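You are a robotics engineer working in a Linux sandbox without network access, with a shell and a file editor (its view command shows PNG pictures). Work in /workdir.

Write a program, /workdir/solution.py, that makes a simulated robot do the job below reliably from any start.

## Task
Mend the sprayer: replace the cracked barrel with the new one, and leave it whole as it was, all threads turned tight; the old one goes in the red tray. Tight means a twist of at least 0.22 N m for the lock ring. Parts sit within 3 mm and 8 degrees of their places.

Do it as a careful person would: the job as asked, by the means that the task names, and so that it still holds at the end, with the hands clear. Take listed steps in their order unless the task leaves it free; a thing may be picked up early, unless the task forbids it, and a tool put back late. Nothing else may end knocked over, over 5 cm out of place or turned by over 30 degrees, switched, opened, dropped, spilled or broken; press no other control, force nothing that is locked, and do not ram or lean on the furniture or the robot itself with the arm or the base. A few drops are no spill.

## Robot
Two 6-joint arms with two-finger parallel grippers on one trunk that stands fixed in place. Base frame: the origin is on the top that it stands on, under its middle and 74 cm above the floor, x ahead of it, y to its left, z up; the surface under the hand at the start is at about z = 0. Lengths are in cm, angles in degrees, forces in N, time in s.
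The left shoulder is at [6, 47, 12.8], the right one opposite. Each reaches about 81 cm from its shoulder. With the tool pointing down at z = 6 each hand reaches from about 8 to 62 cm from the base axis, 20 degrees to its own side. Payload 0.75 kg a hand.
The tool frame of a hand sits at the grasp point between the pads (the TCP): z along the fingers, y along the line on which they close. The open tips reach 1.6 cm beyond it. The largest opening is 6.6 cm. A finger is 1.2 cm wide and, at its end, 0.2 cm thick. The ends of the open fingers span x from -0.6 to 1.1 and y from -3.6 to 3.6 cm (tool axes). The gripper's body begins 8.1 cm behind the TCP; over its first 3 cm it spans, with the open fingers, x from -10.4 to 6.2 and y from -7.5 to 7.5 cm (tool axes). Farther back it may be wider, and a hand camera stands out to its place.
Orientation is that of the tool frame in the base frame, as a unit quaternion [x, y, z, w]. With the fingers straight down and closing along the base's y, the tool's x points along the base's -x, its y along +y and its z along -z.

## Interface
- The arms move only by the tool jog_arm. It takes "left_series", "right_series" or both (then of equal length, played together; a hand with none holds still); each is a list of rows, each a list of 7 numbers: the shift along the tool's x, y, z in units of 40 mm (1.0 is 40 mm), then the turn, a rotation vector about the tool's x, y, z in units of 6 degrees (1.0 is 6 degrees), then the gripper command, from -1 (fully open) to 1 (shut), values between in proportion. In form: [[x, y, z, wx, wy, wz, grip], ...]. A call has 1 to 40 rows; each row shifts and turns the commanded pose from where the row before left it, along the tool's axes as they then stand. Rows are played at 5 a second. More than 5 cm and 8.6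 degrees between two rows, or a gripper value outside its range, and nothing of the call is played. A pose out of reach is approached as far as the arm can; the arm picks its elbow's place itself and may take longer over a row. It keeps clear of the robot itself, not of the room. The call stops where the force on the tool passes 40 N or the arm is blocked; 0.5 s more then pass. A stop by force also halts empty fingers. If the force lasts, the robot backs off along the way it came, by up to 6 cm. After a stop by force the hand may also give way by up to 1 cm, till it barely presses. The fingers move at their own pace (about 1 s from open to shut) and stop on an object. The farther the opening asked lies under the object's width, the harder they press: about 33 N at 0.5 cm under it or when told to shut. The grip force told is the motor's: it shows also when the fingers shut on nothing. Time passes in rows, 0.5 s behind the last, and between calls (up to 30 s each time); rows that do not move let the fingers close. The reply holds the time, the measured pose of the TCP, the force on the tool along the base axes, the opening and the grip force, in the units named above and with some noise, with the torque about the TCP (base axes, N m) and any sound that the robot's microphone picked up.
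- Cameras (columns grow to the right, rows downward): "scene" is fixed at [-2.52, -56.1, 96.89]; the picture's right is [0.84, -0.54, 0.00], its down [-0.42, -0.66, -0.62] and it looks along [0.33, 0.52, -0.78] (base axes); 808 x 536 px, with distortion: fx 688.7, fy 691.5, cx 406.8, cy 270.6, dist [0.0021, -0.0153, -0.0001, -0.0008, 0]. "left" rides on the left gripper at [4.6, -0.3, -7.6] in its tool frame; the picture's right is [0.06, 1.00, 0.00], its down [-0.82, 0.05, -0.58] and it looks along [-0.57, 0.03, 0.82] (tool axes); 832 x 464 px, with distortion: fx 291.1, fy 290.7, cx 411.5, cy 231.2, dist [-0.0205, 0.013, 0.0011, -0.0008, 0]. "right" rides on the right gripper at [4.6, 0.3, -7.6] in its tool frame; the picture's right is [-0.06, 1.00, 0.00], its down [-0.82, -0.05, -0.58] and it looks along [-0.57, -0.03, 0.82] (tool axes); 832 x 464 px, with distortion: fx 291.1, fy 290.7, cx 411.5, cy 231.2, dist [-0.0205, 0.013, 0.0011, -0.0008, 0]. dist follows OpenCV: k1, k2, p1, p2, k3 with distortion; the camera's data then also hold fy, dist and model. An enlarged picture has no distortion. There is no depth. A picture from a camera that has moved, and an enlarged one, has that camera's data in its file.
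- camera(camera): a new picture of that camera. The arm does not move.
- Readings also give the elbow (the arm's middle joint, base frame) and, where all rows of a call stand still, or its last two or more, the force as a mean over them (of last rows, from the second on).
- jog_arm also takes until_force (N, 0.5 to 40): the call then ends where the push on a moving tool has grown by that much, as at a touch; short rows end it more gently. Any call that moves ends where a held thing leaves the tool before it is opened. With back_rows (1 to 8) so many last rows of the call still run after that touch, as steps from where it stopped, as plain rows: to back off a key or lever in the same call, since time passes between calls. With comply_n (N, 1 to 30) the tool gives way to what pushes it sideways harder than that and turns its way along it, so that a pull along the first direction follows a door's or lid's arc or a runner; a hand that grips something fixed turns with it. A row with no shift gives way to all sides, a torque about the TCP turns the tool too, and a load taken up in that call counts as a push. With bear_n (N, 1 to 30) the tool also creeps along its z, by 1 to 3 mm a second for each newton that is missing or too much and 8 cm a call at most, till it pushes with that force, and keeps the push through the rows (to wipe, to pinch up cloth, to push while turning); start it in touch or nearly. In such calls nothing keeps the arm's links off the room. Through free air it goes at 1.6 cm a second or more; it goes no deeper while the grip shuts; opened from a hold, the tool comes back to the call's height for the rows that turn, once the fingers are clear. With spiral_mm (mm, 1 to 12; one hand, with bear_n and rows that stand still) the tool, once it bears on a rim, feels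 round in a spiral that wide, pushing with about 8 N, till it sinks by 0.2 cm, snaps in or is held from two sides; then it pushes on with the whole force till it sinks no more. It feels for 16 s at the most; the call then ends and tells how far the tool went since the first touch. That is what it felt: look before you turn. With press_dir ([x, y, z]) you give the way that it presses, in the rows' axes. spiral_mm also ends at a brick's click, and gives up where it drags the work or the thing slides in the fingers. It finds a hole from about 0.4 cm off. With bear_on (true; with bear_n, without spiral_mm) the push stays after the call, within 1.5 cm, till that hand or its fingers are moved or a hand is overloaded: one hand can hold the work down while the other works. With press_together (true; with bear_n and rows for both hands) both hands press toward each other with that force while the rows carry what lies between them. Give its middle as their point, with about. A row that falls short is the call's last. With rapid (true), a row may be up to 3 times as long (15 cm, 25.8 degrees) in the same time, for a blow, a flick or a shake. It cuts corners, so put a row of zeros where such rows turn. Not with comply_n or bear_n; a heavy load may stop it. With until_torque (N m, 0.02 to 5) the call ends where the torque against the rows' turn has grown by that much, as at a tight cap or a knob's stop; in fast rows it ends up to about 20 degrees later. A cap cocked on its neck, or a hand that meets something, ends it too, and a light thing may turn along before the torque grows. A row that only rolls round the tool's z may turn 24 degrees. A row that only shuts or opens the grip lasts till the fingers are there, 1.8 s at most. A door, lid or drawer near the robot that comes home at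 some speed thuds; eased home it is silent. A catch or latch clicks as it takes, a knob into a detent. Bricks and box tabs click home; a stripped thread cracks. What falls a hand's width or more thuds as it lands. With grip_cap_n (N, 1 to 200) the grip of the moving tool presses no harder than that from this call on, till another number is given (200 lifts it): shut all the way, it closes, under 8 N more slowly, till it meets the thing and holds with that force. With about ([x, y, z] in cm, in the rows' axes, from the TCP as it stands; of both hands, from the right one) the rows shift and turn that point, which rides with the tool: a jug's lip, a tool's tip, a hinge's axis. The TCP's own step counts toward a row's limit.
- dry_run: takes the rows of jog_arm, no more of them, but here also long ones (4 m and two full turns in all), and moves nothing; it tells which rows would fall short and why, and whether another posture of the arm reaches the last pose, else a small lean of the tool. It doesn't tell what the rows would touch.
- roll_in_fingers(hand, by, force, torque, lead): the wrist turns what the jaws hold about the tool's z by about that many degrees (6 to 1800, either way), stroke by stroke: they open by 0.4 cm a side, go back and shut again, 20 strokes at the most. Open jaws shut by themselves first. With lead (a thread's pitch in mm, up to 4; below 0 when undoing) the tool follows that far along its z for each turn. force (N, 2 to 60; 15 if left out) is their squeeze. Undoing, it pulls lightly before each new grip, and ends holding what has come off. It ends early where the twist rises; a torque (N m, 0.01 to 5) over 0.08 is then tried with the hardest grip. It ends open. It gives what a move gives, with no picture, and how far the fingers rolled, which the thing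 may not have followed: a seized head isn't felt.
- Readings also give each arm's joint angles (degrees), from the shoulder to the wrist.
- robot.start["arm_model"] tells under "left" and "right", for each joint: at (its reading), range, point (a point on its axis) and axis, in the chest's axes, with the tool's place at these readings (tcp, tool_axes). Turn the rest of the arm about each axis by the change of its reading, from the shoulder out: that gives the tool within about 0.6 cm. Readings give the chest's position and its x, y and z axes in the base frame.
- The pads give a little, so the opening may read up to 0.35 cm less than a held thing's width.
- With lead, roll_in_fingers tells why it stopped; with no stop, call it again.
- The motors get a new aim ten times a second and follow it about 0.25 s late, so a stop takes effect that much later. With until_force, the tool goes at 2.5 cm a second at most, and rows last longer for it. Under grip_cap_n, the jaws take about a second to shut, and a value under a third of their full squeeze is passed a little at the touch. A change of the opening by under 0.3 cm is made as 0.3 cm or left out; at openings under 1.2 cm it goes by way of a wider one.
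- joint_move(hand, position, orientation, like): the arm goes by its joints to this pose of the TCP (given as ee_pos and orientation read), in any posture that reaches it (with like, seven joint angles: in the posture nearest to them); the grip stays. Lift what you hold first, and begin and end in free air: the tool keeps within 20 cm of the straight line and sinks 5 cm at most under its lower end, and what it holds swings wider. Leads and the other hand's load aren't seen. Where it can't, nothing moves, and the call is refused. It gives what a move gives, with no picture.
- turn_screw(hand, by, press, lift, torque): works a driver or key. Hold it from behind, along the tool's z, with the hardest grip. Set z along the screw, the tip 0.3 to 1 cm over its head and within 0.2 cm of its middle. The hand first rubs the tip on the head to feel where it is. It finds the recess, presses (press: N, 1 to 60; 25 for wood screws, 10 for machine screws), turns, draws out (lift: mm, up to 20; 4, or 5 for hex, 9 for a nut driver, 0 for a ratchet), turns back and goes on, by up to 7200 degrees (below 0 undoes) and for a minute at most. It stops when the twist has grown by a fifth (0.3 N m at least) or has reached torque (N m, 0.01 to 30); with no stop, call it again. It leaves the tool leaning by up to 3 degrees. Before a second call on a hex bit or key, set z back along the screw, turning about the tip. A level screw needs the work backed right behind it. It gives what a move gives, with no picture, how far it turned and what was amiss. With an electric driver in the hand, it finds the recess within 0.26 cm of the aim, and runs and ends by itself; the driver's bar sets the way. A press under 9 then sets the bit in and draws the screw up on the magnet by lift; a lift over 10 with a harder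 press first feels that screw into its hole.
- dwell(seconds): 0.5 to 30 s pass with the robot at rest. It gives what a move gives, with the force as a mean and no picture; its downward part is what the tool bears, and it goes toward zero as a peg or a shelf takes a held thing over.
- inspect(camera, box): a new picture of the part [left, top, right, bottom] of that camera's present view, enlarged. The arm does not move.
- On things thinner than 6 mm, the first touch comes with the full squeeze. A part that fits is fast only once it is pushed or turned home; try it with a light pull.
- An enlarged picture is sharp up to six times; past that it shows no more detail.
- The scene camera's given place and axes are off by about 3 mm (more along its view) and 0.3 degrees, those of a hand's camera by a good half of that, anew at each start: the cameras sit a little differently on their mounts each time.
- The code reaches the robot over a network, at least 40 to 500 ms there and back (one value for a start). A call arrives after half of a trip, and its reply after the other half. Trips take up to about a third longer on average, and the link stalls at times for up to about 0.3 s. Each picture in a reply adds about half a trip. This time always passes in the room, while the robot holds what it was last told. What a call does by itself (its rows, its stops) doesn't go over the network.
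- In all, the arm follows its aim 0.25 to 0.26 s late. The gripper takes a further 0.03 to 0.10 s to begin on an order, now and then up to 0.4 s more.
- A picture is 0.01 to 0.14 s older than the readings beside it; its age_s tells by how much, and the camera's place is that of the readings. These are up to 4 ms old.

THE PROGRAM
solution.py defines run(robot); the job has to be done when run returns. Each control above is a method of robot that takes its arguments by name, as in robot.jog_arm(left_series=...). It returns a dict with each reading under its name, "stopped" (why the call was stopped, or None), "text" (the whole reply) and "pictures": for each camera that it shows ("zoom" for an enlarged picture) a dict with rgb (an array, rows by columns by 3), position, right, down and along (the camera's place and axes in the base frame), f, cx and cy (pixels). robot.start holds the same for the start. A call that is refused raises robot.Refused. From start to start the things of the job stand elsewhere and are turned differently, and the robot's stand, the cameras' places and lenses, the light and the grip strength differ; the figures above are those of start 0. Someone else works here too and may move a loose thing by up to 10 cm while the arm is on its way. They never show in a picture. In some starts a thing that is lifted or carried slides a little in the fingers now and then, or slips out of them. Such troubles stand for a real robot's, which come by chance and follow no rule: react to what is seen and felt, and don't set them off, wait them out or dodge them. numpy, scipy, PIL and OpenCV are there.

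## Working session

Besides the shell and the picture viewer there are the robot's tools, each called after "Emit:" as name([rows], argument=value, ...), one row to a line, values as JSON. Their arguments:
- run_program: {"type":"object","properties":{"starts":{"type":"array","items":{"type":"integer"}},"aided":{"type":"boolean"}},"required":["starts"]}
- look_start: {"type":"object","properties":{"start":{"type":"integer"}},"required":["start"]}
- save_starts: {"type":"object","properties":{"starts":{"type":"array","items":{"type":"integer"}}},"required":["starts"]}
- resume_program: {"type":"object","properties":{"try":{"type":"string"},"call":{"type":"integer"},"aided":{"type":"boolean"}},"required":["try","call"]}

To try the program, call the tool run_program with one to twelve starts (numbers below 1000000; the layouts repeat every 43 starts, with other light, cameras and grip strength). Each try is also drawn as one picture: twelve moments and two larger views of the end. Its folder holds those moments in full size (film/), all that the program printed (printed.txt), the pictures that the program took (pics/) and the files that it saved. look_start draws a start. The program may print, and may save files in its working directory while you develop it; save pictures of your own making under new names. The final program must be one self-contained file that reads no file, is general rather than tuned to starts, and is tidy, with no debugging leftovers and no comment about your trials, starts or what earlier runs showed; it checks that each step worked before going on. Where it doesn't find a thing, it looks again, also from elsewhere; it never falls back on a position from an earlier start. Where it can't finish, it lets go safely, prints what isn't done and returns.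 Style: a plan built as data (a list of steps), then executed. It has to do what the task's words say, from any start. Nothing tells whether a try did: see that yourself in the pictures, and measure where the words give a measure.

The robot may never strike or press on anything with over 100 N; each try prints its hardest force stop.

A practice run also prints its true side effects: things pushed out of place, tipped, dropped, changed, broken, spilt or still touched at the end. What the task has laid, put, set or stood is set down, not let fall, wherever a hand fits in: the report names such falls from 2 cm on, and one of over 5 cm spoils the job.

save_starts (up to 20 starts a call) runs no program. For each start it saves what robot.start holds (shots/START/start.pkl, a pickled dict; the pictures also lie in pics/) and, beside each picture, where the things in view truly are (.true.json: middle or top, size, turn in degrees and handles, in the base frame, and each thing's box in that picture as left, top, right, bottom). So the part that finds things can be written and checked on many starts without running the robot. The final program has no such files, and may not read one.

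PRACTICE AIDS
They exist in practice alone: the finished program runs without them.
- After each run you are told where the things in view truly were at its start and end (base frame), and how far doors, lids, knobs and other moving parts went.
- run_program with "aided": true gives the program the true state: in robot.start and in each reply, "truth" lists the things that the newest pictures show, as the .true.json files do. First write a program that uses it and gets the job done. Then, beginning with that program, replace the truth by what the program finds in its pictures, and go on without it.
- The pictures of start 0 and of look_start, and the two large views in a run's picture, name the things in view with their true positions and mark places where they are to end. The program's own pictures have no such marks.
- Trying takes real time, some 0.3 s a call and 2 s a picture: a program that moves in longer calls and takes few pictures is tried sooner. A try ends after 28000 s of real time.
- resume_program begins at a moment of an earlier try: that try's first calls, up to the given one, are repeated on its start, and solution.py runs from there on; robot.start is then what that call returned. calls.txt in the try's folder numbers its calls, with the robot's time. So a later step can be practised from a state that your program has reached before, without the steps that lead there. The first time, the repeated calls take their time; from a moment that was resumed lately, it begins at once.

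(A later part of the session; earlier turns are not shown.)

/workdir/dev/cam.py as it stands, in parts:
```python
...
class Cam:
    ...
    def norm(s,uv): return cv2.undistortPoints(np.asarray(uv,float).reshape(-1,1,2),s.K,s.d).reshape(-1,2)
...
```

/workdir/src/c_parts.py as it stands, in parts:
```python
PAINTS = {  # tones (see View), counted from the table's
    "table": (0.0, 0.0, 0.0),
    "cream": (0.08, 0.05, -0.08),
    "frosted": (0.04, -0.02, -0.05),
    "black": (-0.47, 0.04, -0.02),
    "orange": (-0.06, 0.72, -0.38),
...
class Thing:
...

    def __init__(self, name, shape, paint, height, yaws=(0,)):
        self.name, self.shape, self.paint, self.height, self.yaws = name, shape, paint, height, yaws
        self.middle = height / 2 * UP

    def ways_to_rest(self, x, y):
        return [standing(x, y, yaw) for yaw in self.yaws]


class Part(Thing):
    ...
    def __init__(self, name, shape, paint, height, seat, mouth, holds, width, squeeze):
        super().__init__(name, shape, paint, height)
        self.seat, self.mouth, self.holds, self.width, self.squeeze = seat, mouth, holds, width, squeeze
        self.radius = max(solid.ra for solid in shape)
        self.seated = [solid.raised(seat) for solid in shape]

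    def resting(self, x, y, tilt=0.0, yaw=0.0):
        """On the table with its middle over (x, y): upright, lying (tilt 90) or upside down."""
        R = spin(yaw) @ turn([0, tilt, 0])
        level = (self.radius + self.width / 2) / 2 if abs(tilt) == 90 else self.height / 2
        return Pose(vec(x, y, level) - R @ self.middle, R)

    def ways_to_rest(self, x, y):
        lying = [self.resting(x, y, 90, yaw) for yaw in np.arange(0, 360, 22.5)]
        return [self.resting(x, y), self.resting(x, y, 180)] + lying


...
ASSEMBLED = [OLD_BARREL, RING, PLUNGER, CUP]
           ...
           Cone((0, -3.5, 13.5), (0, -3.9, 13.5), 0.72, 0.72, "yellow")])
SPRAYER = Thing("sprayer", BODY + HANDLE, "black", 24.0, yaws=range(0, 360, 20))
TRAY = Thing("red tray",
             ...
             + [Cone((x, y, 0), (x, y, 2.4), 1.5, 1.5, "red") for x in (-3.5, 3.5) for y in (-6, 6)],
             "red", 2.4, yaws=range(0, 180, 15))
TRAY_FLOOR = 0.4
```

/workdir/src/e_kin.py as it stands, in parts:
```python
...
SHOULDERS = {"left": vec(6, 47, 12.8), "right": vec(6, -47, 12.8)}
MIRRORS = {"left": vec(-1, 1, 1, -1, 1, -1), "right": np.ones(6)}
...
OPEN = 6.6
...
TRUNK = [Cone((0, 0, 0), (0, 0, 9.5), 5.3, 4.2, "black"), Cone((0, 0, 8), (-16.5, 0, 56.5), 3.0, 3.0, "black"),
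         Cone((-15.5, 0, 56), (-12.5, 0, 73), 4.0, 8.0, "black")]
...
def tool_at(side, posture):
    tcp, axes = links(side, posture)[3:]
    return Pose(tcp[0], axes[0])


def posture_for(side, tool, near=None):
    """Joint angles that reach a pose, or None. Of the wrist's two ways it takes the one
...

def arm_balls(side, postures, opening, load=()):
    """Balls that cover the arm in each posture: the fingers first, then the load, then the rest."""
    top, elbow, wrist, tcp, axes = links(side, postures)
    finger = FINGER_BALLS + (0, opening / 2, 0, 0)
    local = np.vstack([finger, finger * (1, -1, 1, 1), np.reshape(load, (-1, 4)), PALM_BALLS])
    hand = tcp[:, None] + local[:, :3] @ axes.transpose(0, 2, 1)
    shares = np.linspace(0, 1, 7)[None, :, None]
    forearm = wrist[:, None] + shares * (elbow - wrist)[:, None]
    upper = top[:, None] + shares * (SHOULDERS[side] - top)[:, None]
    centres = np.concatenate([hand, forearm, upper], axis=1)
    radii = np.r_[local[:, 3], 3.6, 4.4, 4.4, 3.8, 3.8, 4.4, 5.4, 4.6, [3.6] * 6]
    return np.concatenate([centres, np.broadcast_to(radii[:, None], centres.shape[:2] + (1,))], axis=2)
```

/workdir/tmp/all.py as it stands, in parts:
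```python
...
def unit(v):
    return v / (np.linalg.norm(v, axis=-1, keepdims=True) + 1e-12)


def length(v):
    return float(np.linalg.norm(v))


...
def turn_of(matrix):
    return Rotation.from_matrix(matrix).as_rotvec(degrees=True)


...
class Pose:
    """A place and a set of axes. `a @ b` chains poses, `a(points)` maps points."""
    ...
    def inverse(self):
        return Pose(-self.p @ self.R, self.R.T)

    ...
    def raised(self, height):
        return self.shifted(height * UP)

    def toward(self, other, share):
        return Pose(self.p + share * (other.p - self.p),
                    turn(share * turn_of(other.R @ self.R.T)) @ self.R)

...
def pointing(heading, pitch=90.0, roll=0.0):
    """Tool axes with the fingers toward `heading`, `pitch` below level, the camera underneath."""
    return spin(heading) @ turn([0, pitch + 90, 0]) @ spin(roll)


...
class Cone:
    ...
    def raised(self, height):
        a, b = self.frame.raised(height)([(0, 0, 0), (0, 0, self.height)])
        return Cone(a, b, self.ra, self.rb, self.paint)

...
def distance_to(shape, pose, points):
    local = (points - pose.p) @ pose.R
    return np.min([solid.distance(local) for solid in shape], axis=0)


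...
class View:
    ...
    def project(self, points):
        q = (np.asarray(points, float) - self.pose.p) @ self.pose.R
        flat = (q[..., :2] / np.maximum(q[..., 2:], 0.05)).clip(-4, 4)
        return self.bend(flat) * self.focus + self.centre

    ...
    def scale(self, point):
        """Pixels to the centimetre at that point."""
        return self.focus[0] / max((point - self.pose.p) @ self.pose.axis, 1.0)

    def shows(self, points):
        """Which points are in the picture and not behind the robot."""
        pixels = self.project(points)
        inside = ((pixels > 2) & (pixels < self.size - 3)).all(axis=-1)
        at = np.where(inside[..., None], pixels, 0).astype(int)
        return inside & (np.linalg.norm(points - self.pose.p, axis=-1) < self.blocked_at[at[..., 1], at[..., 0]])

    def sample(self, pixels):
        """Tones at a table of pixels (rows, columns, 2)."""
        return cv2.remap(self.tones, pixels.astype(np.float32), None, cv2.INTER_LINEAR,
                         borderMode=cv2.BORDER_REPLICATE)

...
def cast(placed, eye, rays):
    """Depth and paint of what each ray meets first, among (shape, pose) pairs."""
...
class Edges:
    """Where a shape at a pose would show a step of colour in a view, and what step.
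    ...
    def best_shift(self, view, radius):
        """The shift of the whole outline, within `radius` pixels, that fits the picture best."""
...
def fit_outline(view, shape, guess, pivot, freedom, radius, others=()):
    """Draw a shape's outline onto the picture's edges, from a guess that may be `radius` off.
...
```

View /workdir/tmp/b.png

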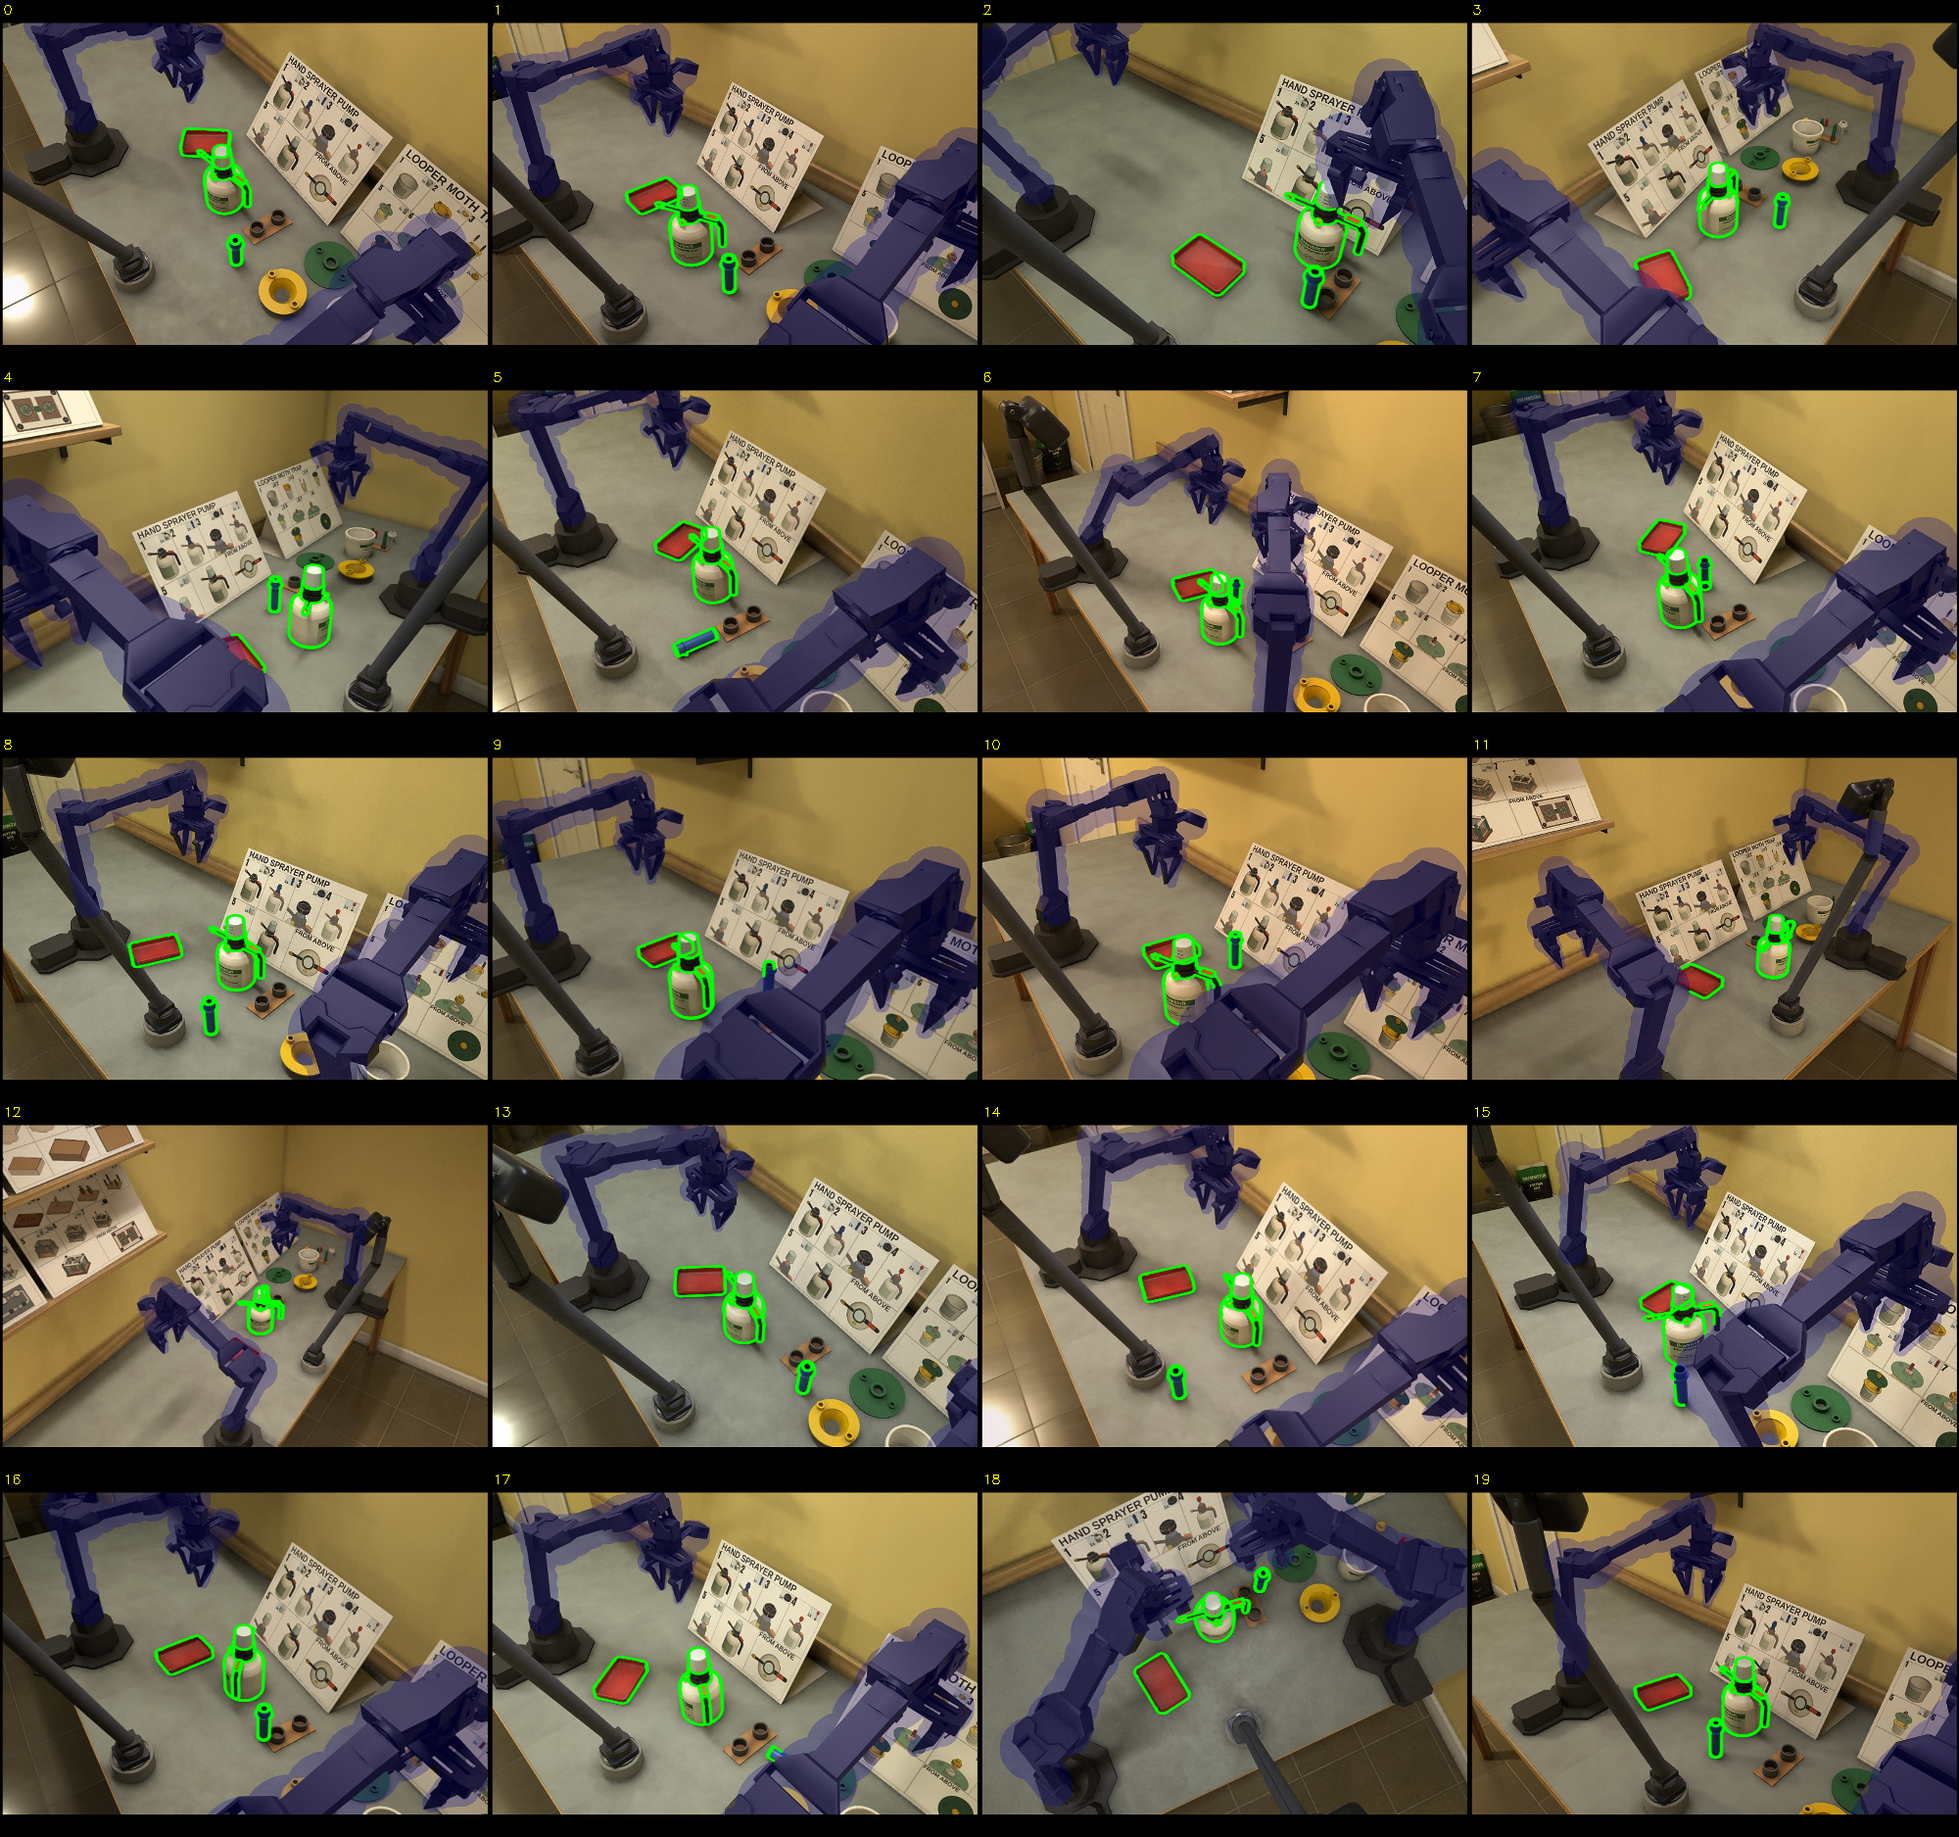

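View /workdir/tmp/a.png

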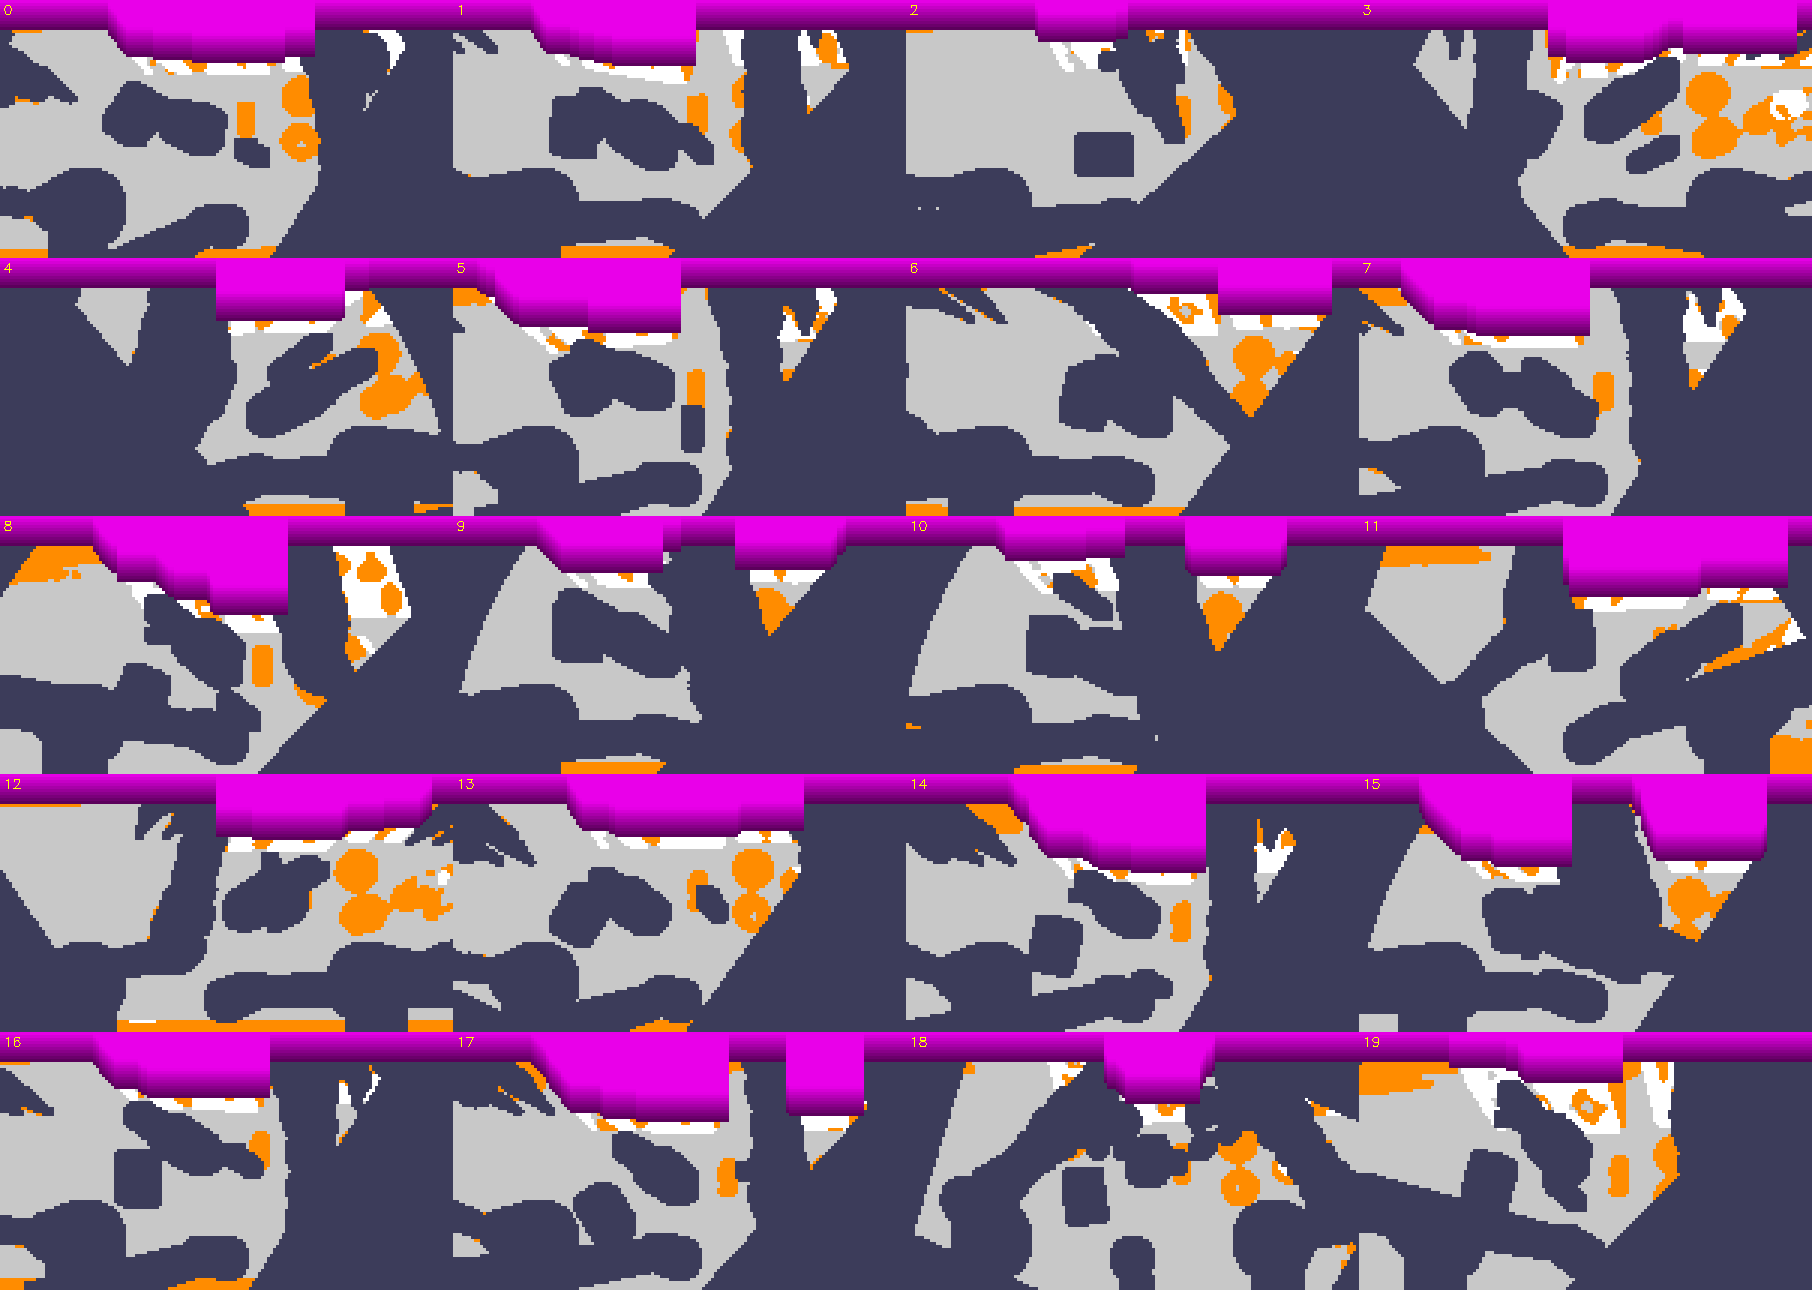

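```bash
cd /workdir; df -h . | tail -1; cat > src/f_bench.py <<'E'


# ---------------------------------------------------------------- what is known of the table

CORNER = vec(-10, -75, 0)
GRID = CORNER + np.stack(np.meshgrid(np.arange(86), np.arange(151), [0], indexing="ij"), axis=-1)[:, :, 0]
GRID_X, GRID_Y = GRID[..., 0], GRID[..., 1]
TABLE_TOP = (GRID_X > -7) & (GRID_X < 61) & (GRID_Y > -68)
UNSEEN, BARE, CLUTTER, WHITE = range(4)
GROUND_HEIGHTS = vec(2.5, 0.0, 4.4, 9.0)
LEAFLET_SLOPE, LEAFLET_HEIGHT, HEADROOM = 1.8, 27.5, 42


def cells(points):
    """Indices of the grid cells under some points."""
    at = np.rint(np.asarray(points)[..., :2] - CORNER[:2]).astype(int)
    return at[..., 0].clip(0, GRID.shape[0] - 1), at[..., 1].clip(0, GRID.shape[1] - 1)


def best(fits, count=1):
    return sorted(fits, key=lambda fit: -fit.merit)[:count]


class Bench:
    """The places of the things of the job, and a map of whatever else is on the table.
    Behind `back`, past the farthest of those things, leaflets may lean."""

    def __init__(self):
        self.places = {}
        self.fitted = list(ASSEMBLED)
        self.charts = {"scene": np.zeros(GRID_X.shape, int), "hand": np.zeros(GRID_X.shape, int)}
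        self.back = 35.0
        self.redraw()

    def shape(self, thing):
        if thing is SPRAYER:
            return SPRAYER.shape + [solid for part in self.fitted for solid in part.seated]
        return thing.shape

    def placed(self, *but):
        return [(self.shape(thing), pose) for thing, pose in self.places.items() if thing not in but]

    def seat(self, part):
        return self.places[SPRAYER] @ Pose(part.seat * UP)

    def where(self, thing):
        return self.seat(thing) if thing in self.fitted else self.places.get(thing)

    def note(self, thing, pose):
        self.places[thing] = pose
        far = pose(thing.middle)[0] + thing.radius + 2.5
        if far > self.back + 0.5:
            self.back = far
            self.redraw()

    def open_ground(self, view):
        """The cells that a view shows from high enough, with no known thing before them."""
        rays = unit(GRID - view.pose.p)
        covered = np.isfinite(cast(self.placed() + [(TRUNK, Pose())], view.pose.p, rays.reshape(-1, 3))[0])
        covered = ndimage.binary_dilation(covered.reshape(GRID_X.shape), np.ones((3, 3)), 2)
        return view.shows(GRID) & (rays[..., 2] < -0.45) & ~covered

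    def table_tone(self, view):
        """The tones of the bare table in a view, or None if too little of it shows."""
        middle = self.open_ground(view) & TABLE_TOP & (GRID_X < self.back) & (GRID_Y > -30)
        return np.median(view.sample(view.project(GRID))[middle], axis=0) if middle.sum() > 80 else None

    def chart(self, view, source):
        table = self.table_tone(view)
        if table is None:
            return
        bright, red, blue = np.moveaxis(cv2.medianBlur(view.sample(view.project(GRID)) - table, 3), -1, 0)
        tint = np.hypot(red, blue)
        white = (tint < 0.25) & (bright > 0.02) & (bright + 2 * red > 0.11)
        bare = (tint < 0.06) & (bright > -0.3) & ~white
        solid = ndimage.binary_opening(~bare, np.ones((2, 2)))
        seen = self.open_ground(view)
        self.charts[source][seen] = np.where(solid, np.where(white, WHITE, CLUTTER), BARE)[seen]
        self.redraw()

    def redraw(self):
        self.ground = np.where(self.charts["scene"] != UNSEEN, self.charts["scene"], self.charts["hand"])
        self.ground[(self.ground == WHITE) & (GRID_X > self.back)] = CLUTTER
        heights = np.maximum(GROUND_HEIGHTS[self.ground], (LEAFLET_SLOPE * (GRID_X - self.back)).clip(0, LEAFLET_HEIGHT))
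        heights[~TABLE_TOP & (GRID_X > 0)] = HEADROOM
        self.room = ndimage.distance_transform_edt(np.arange(HEADROOM) + 0.5 > heights[..., None]) - 0.5
        usable = TABLE_TOP & (GRID_X <= self.back)
        self.bare_within = ndimage.distance_transform_edt(usable & (self.ground == BARE))
        self.free_within = ndimage.distance_transform_edt(usable & (self.ground <= BARE))

    def distances(self, points, but=()):
        """How far each point is from the known things and the robot's trunk."""
        flat = points.reshape(-1, 3)
        each = [distance_to(shape, pose, flat) for shape, pose in self.placed(*but) + [(TRUNK, Pose())]]
        return np.min(each, axis=0).reshape(points.shape[:-1])

    def room_at(self, points):
        """How far each point is from the table and from what is only charted."""
        at = np.moveaxis(points - CORNER - 0.5 * UP, -1, 0)
        return np.minimum(ndimage.map_coordinates(self.room, at, order=1, mode="nearest"), points[..., 2])

    def hunt(self, view, thing):
        """Search a whole view for a thing: where its colour shows, in every way that it can rest."""
        shape, others, table = self.shape(thing), self.placed(thing), self.table_tone(view)
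        if table is None:
            return Fit(Pose())
        paint, spots = vec(*PAINTS[thing.paint]), []
        for height in {thing.ways_to_rest(0, 0)[k](thing.middle)[2] for k in (0, -1)}:
            tones = view.sample(view.project(GRID + height * UP)) - table
            alike = np.linalg.norm((tones - paint) * (0.7, 1, 1), axis=2) < 0.1 + 0.35 * length(paint)
            alike &= np.linalg.norm(tones - cv2.blur(tones, (25, 25)), axis=2) > 0.08
            alike &= view.shows(GRID + height * UP) & TABLE_TOP & (GRID_X < 54)
            mass = cv2.GaussianBlur(alike.astype(np.float32), (0, 0), 2.0)
            peaks = np.argwhere((mass == ndimage.maximum_filter(mass, 5)) & (mass > 0.07))
            spots += [(mass[i, j], height, GRID[i, j]) for i, j in peaks]

        def trial(pose):
            edges = Edges(view, shape, pose, others, step=0.6)
            if len(edges) < 10:
                return Fit(pose)
            return Fit(pose, edges.best_shift(view, 4.0 * view.scale(pose(thing.middle)))[1], edges.share)

        choices = [[pose for pose in thing.ways_to_rest(*spot[:2]) if abs(pose(thing.middle)[2] - height) < 0.1]
                   for _, height, spot in sorted(spots, key=lambda case: -case[0])[:40]]
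        choices.sort(key=lambda poses: -max(trial(pose).merit for pose in poses[::5]))
        trials = best([trial(pose) for poses in choices[:6] for pose in poses], 6)
        fits = [fit_outline(view, shape, fit.pose, fit.pose(thing.middle), (4, 0.4, 1.5, 15), 4.0, others)
                for fit in trials]
        return best(fits + [Fit(Pose())])[0]
E
cat > src/g_arm.py <<'E'


# ---------------------------------------------------------------- moving an arm

JOINT_DOUBT = vec(0.6, 0.6, 0.8, 1.5, 1.5, 3.5)
FAST, BRISK, SLOW, CREEP = 4.0, 2.5, 1.2, 0.4  # cm a row


class Trouble(Exception):
    """Something didn't go as meant."""


class Arm:
    """One arm. Its joints are truly off their readings by `errors`, which it learns from what its
    camera sees; all poses given to it and by it are true ones. `hold` is the pose of `load`
    in the tool's axes."""

    def __init__(self, robot, side, readings):
        self.robot, self.side, self.readings = robot, side, readings
        self.shoulder = SHOULDERS[side]
        self.errors, self.doubt = np.zeros(6), np.diag(JOINT_DOUBT ** 2)
        self.opening = OPEN
        self.load, self.hold = None, None

    def read(self, name):
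        return self.readings[f"{self.side}_{name}"]

    @property
    def posture(self):
        return np.delete(self.read("joint angles"), 2) * MIRRORS[self.side] + self.errors

    @property
    def pose_as_read(self):
        return Pose(self.read("ee_pos"), Rotation.from_quat(self.read("orientation")).as_matrix())

    @property
    def pose(self):
        return self.pose_as_read @ self.error_in(self.posture)

    @property
    def twist(self):
        """The torque that the hand feels against a positive roll."""
        return -float(np.dot(self.read("moment"), self.pose.axis))

    def error_in(self, posture):
        return tool_at(self.side, posture - self.errors).inverse() @ tool_at(self.side, posture)

    def reach_to(self, points):
        return np.linalg.norm((points - self.shoulder)[..., :2], axis=-1)

    def balls(self, postures, opening=None):
        load = []
        if isinstance(self.load, Part):
            load = np.c_[self.hold(self.load.balls[:, :3]), self.load.balls[:, 3]]
        opening = self.read("grip_width") if opening is None else opening
        return arm_balls(self.side, postures, opening, load)

    def learn(self, seen, true, doubts):
        """Correct the joint errors by a pose that was seen and is known within `doubts`.
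        Returns the change that this makes to everything that the hand's camera saw."""
        def offset(a, b):
            return np.r_[b.p - a.p, turn_of(b.R @ a.R.T)]

        before, posture = self.pose, self.posture
        relative = tool_at(self.side, posture).inverse() @ seen
        slope = np.array([offset(seen, tool_at(self.side, posture + e) @ relative) for e in np.eye(6)]).T
        doubt = self.doubt + np.diag((0.15 * JOINT_DOUBT) ** 2)
        gain = doubt @ slope.T @ np.linalg.inv(slope @ doubt @ slope.T + np.diag(np.square(doubts)))
        self.errors = self.errors + gain @ offset(seen, true)
        self.doubt = doubt - gain @ slope @ doubt
        return self.pose @ before.inverse()

    def call(self, control, **arguments):
        try:
            reply = getattr(self.robot, control)(**arguments)
        except self.robot.Refused as refusal:
            raise Trouble(f"a move of the {self.side} arm was refused: {refusal}")
        self.readings.update(reply)
        return reply["stopped"]

    def jog(self, steps, **options):
        """Play steps (shift and turn, in the tool's axes). Returns whether a stop that was asked for came."""
        grip = 1 - 2 * self.opening / OPEN
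        rows = [[*map(float, np.divide(step, (4, 4, 4, 6, 6, 6))), grip] for step in steps]
        for first in range(0, len(rows), 40):
            stopped = self.call("jog_arm", **{f"{self.side}_series": rows[first:first + 40]}, **options)
            if stopped and "until_torque" in options and "torque" in stopped:
                return True
            if stopped:
                raise Trouble(f"the {self.side} arm was stopped: {stopped}")
        return False

    def glide(self, path, pace):
        """Go through poses (as they would be read), easing in and out."""
        efforts = np.cumsum([0] + [max(shift / pace, angle / 7.5, 1e-4) for shift, angle in map(Pose.gap, path, path[1:])])
        count = int(efforts[-1] + 2.6) if efforts[-1] > 0.5 else 1
        speeds = np.minimum(1, 0.4 * np.minimum(np.arange(count) + 1, count - np.arange(count)))
        marks = np.interp(efforts[-1] * np.cumsum(speeds) / speeds.sum(), efforts, np.arange(len(path)))
        poses = path[:1] + [path[int(mark)].toward(path[int(np.ceil(mark))], mark % 1) for mark in marks]
        steps = [a.inverse() @ b for a, b in zip(poses, poses[1:])]
        self.jog([np.r_[step.p, turn_of(step.R)] for step in steps])

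    def move(self, goal, pace=SLOW):
        """Go straight to a pose nearby."""
        posture = posture_for(self.side, goal, self.posture)
        self.glide([self.pose_as_read, goal @ self.error_in(self.posture if posture is None else posture).inverse()], pace)

    def settle(self, goal, within, pace=SLOW, tries=6):
        """Go to a pose, and go on correcting till the soft joints have got there."""
        for _ in range(tries):
            shift, angle = self.pose.gap(goal)
            if shift < within and angle < 0.4 + 4 * within:
                return
            self.move(goal, pace)

    def follow(self, corners, pace):
        """Go by straight lines between postures. Where the wrist passes its dead point, rows won't do."""
        path = []
        for a, b in zip(corners, corners[1:]):
            if a[4] * b[4] > 0 and min(abs(a[4]), abs(b[4])) > 12:
                path += [tool_at(self.side, posture - self.errors) for posture in between(a, b)]
                continue
            if path:
                self.glide(path, pace)
            path, aim = [], tool_at(self.side, b - self.errors).raised(0.8)
            stopped = self.call("joint_move", hand=self.side, position=aim.p.tolist(),
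                                orientation=Rotation.from_matrix(aim.R).as_quat().tolist(),
                                like=np.insert((b - self.errors) * MIRRORS[self.side], 2, 0).tolist())
            if stopped:
                raise Trouble(f"the {self.side} arm was stopped: {stopped}")
        if path:
            self.glide(path, pace)

    def roll(self, angle, rate=20.0, **options):
        count = int(np.ceil(abs(angle) / rate))
        return self.jog([(0, 0, 0, 0, 0, angle / count)] * count, **options)

    def sink(self, depth, stride=0.5):
        """Go down by `depth` unless something bears the hand. Returns None if nothing did,
        else how far the arm's aim has run ahead of the hand, which is what makes it press."""
        floor, owed = self.pose.p[2] - depth, 0.0
        while self.pose.p[2] > floor + 0.05:
            height = self.pose.p[2]
            step = min(stride, max(height - floor, 0.4))
            self.move(self.pose.raised(-step), max(CREEP, step / 3))
            gone = height - self.pose.p[2]
            owed += step - gone
            if owed > 0.8 and gone < 0.4 * step:
                return owed
        return None

    def ease(self, owed):
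        self.move(self.pose.raised(owed))

    def open(self, opening=OPEN):
        self.opening = opening
        self.jog([np.zeros(6)])

    def shut(self, force):
        self.opening = 0.0
        self.jog([np.zeros(6)] * 2, grip_cap_n=force)

    def grips(self, width):
        return abs(self.read("grip_width") - width) < 0.3
E
python3 - <<'E'
p='/workdir/src/e_kin.py'; s=open(p).read()
s=s.replace('''def arm_balls(''','''def between(a, b):
    """Postures on the straight line from one to another, about 2 cm of the tool's way apart."""
    return np.linspace(a, b, int(np.abs((b - a) / (2.5, 2.5, 3, 6, 6, 10)).max()) + 2)


def arm_balls(''')
open(p,'w').write(s)
p='/workdir/src/c_parts.py'; s=open(p).read()
s=s.replace('''    def __init__(self, name, shape, paint, height, yaws=(0,)):
        self.name, self.shape, self.paint, self.height, self.yaws = name, shape, paint, height, yaws
        self.middle = height / 2 * UP
''','''    def __init__(self, name, shape, paint, height, radius, yaws=(0,)):
        self.name, self.shape, self.paint, self.yaws = name, shape, paint, yaws
        self.height, self.radius, self.middle = height, radius, height / 2 * UP
''')
s=s.replace('''        super().__init__(name, shape, paint, height)
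''','''        super().__init__(name, shape, paint, height, max(solid.ra for solid in shape))
''')
s=s.replace('''        self.radius = max(solid.ra for solid in shape)
        self.seated = [solid.raised(seat) for solid in shape]
''','''        self.seated = [solid.raised(seat) for solid in shape]
        ends = min(0.7 * self.radius, height / 2)
        self.balls = np.array([(0, 0, z, self.radius) for z in np.linspace(ends, height - ends, 4)])

    def grasp(self, lean=0, roll=0):
        """The tool's pose in the part's frame."""
        R = pointing(0, 90 - lean, roll)
        return Pose(self.holds[lean] * UP - 0.8 * R[:, 2], R)
''')
s=s.replace('"black", 24.0, yaws','"black", 24.0, 5.3, yaws').replace('"red", 2.4, yaws','"red", 2.4, 5.0, yaws')
open(p,'w').write(s)
E
```

```text
/dev/vda        252G  1.8G   80G   3% /
```

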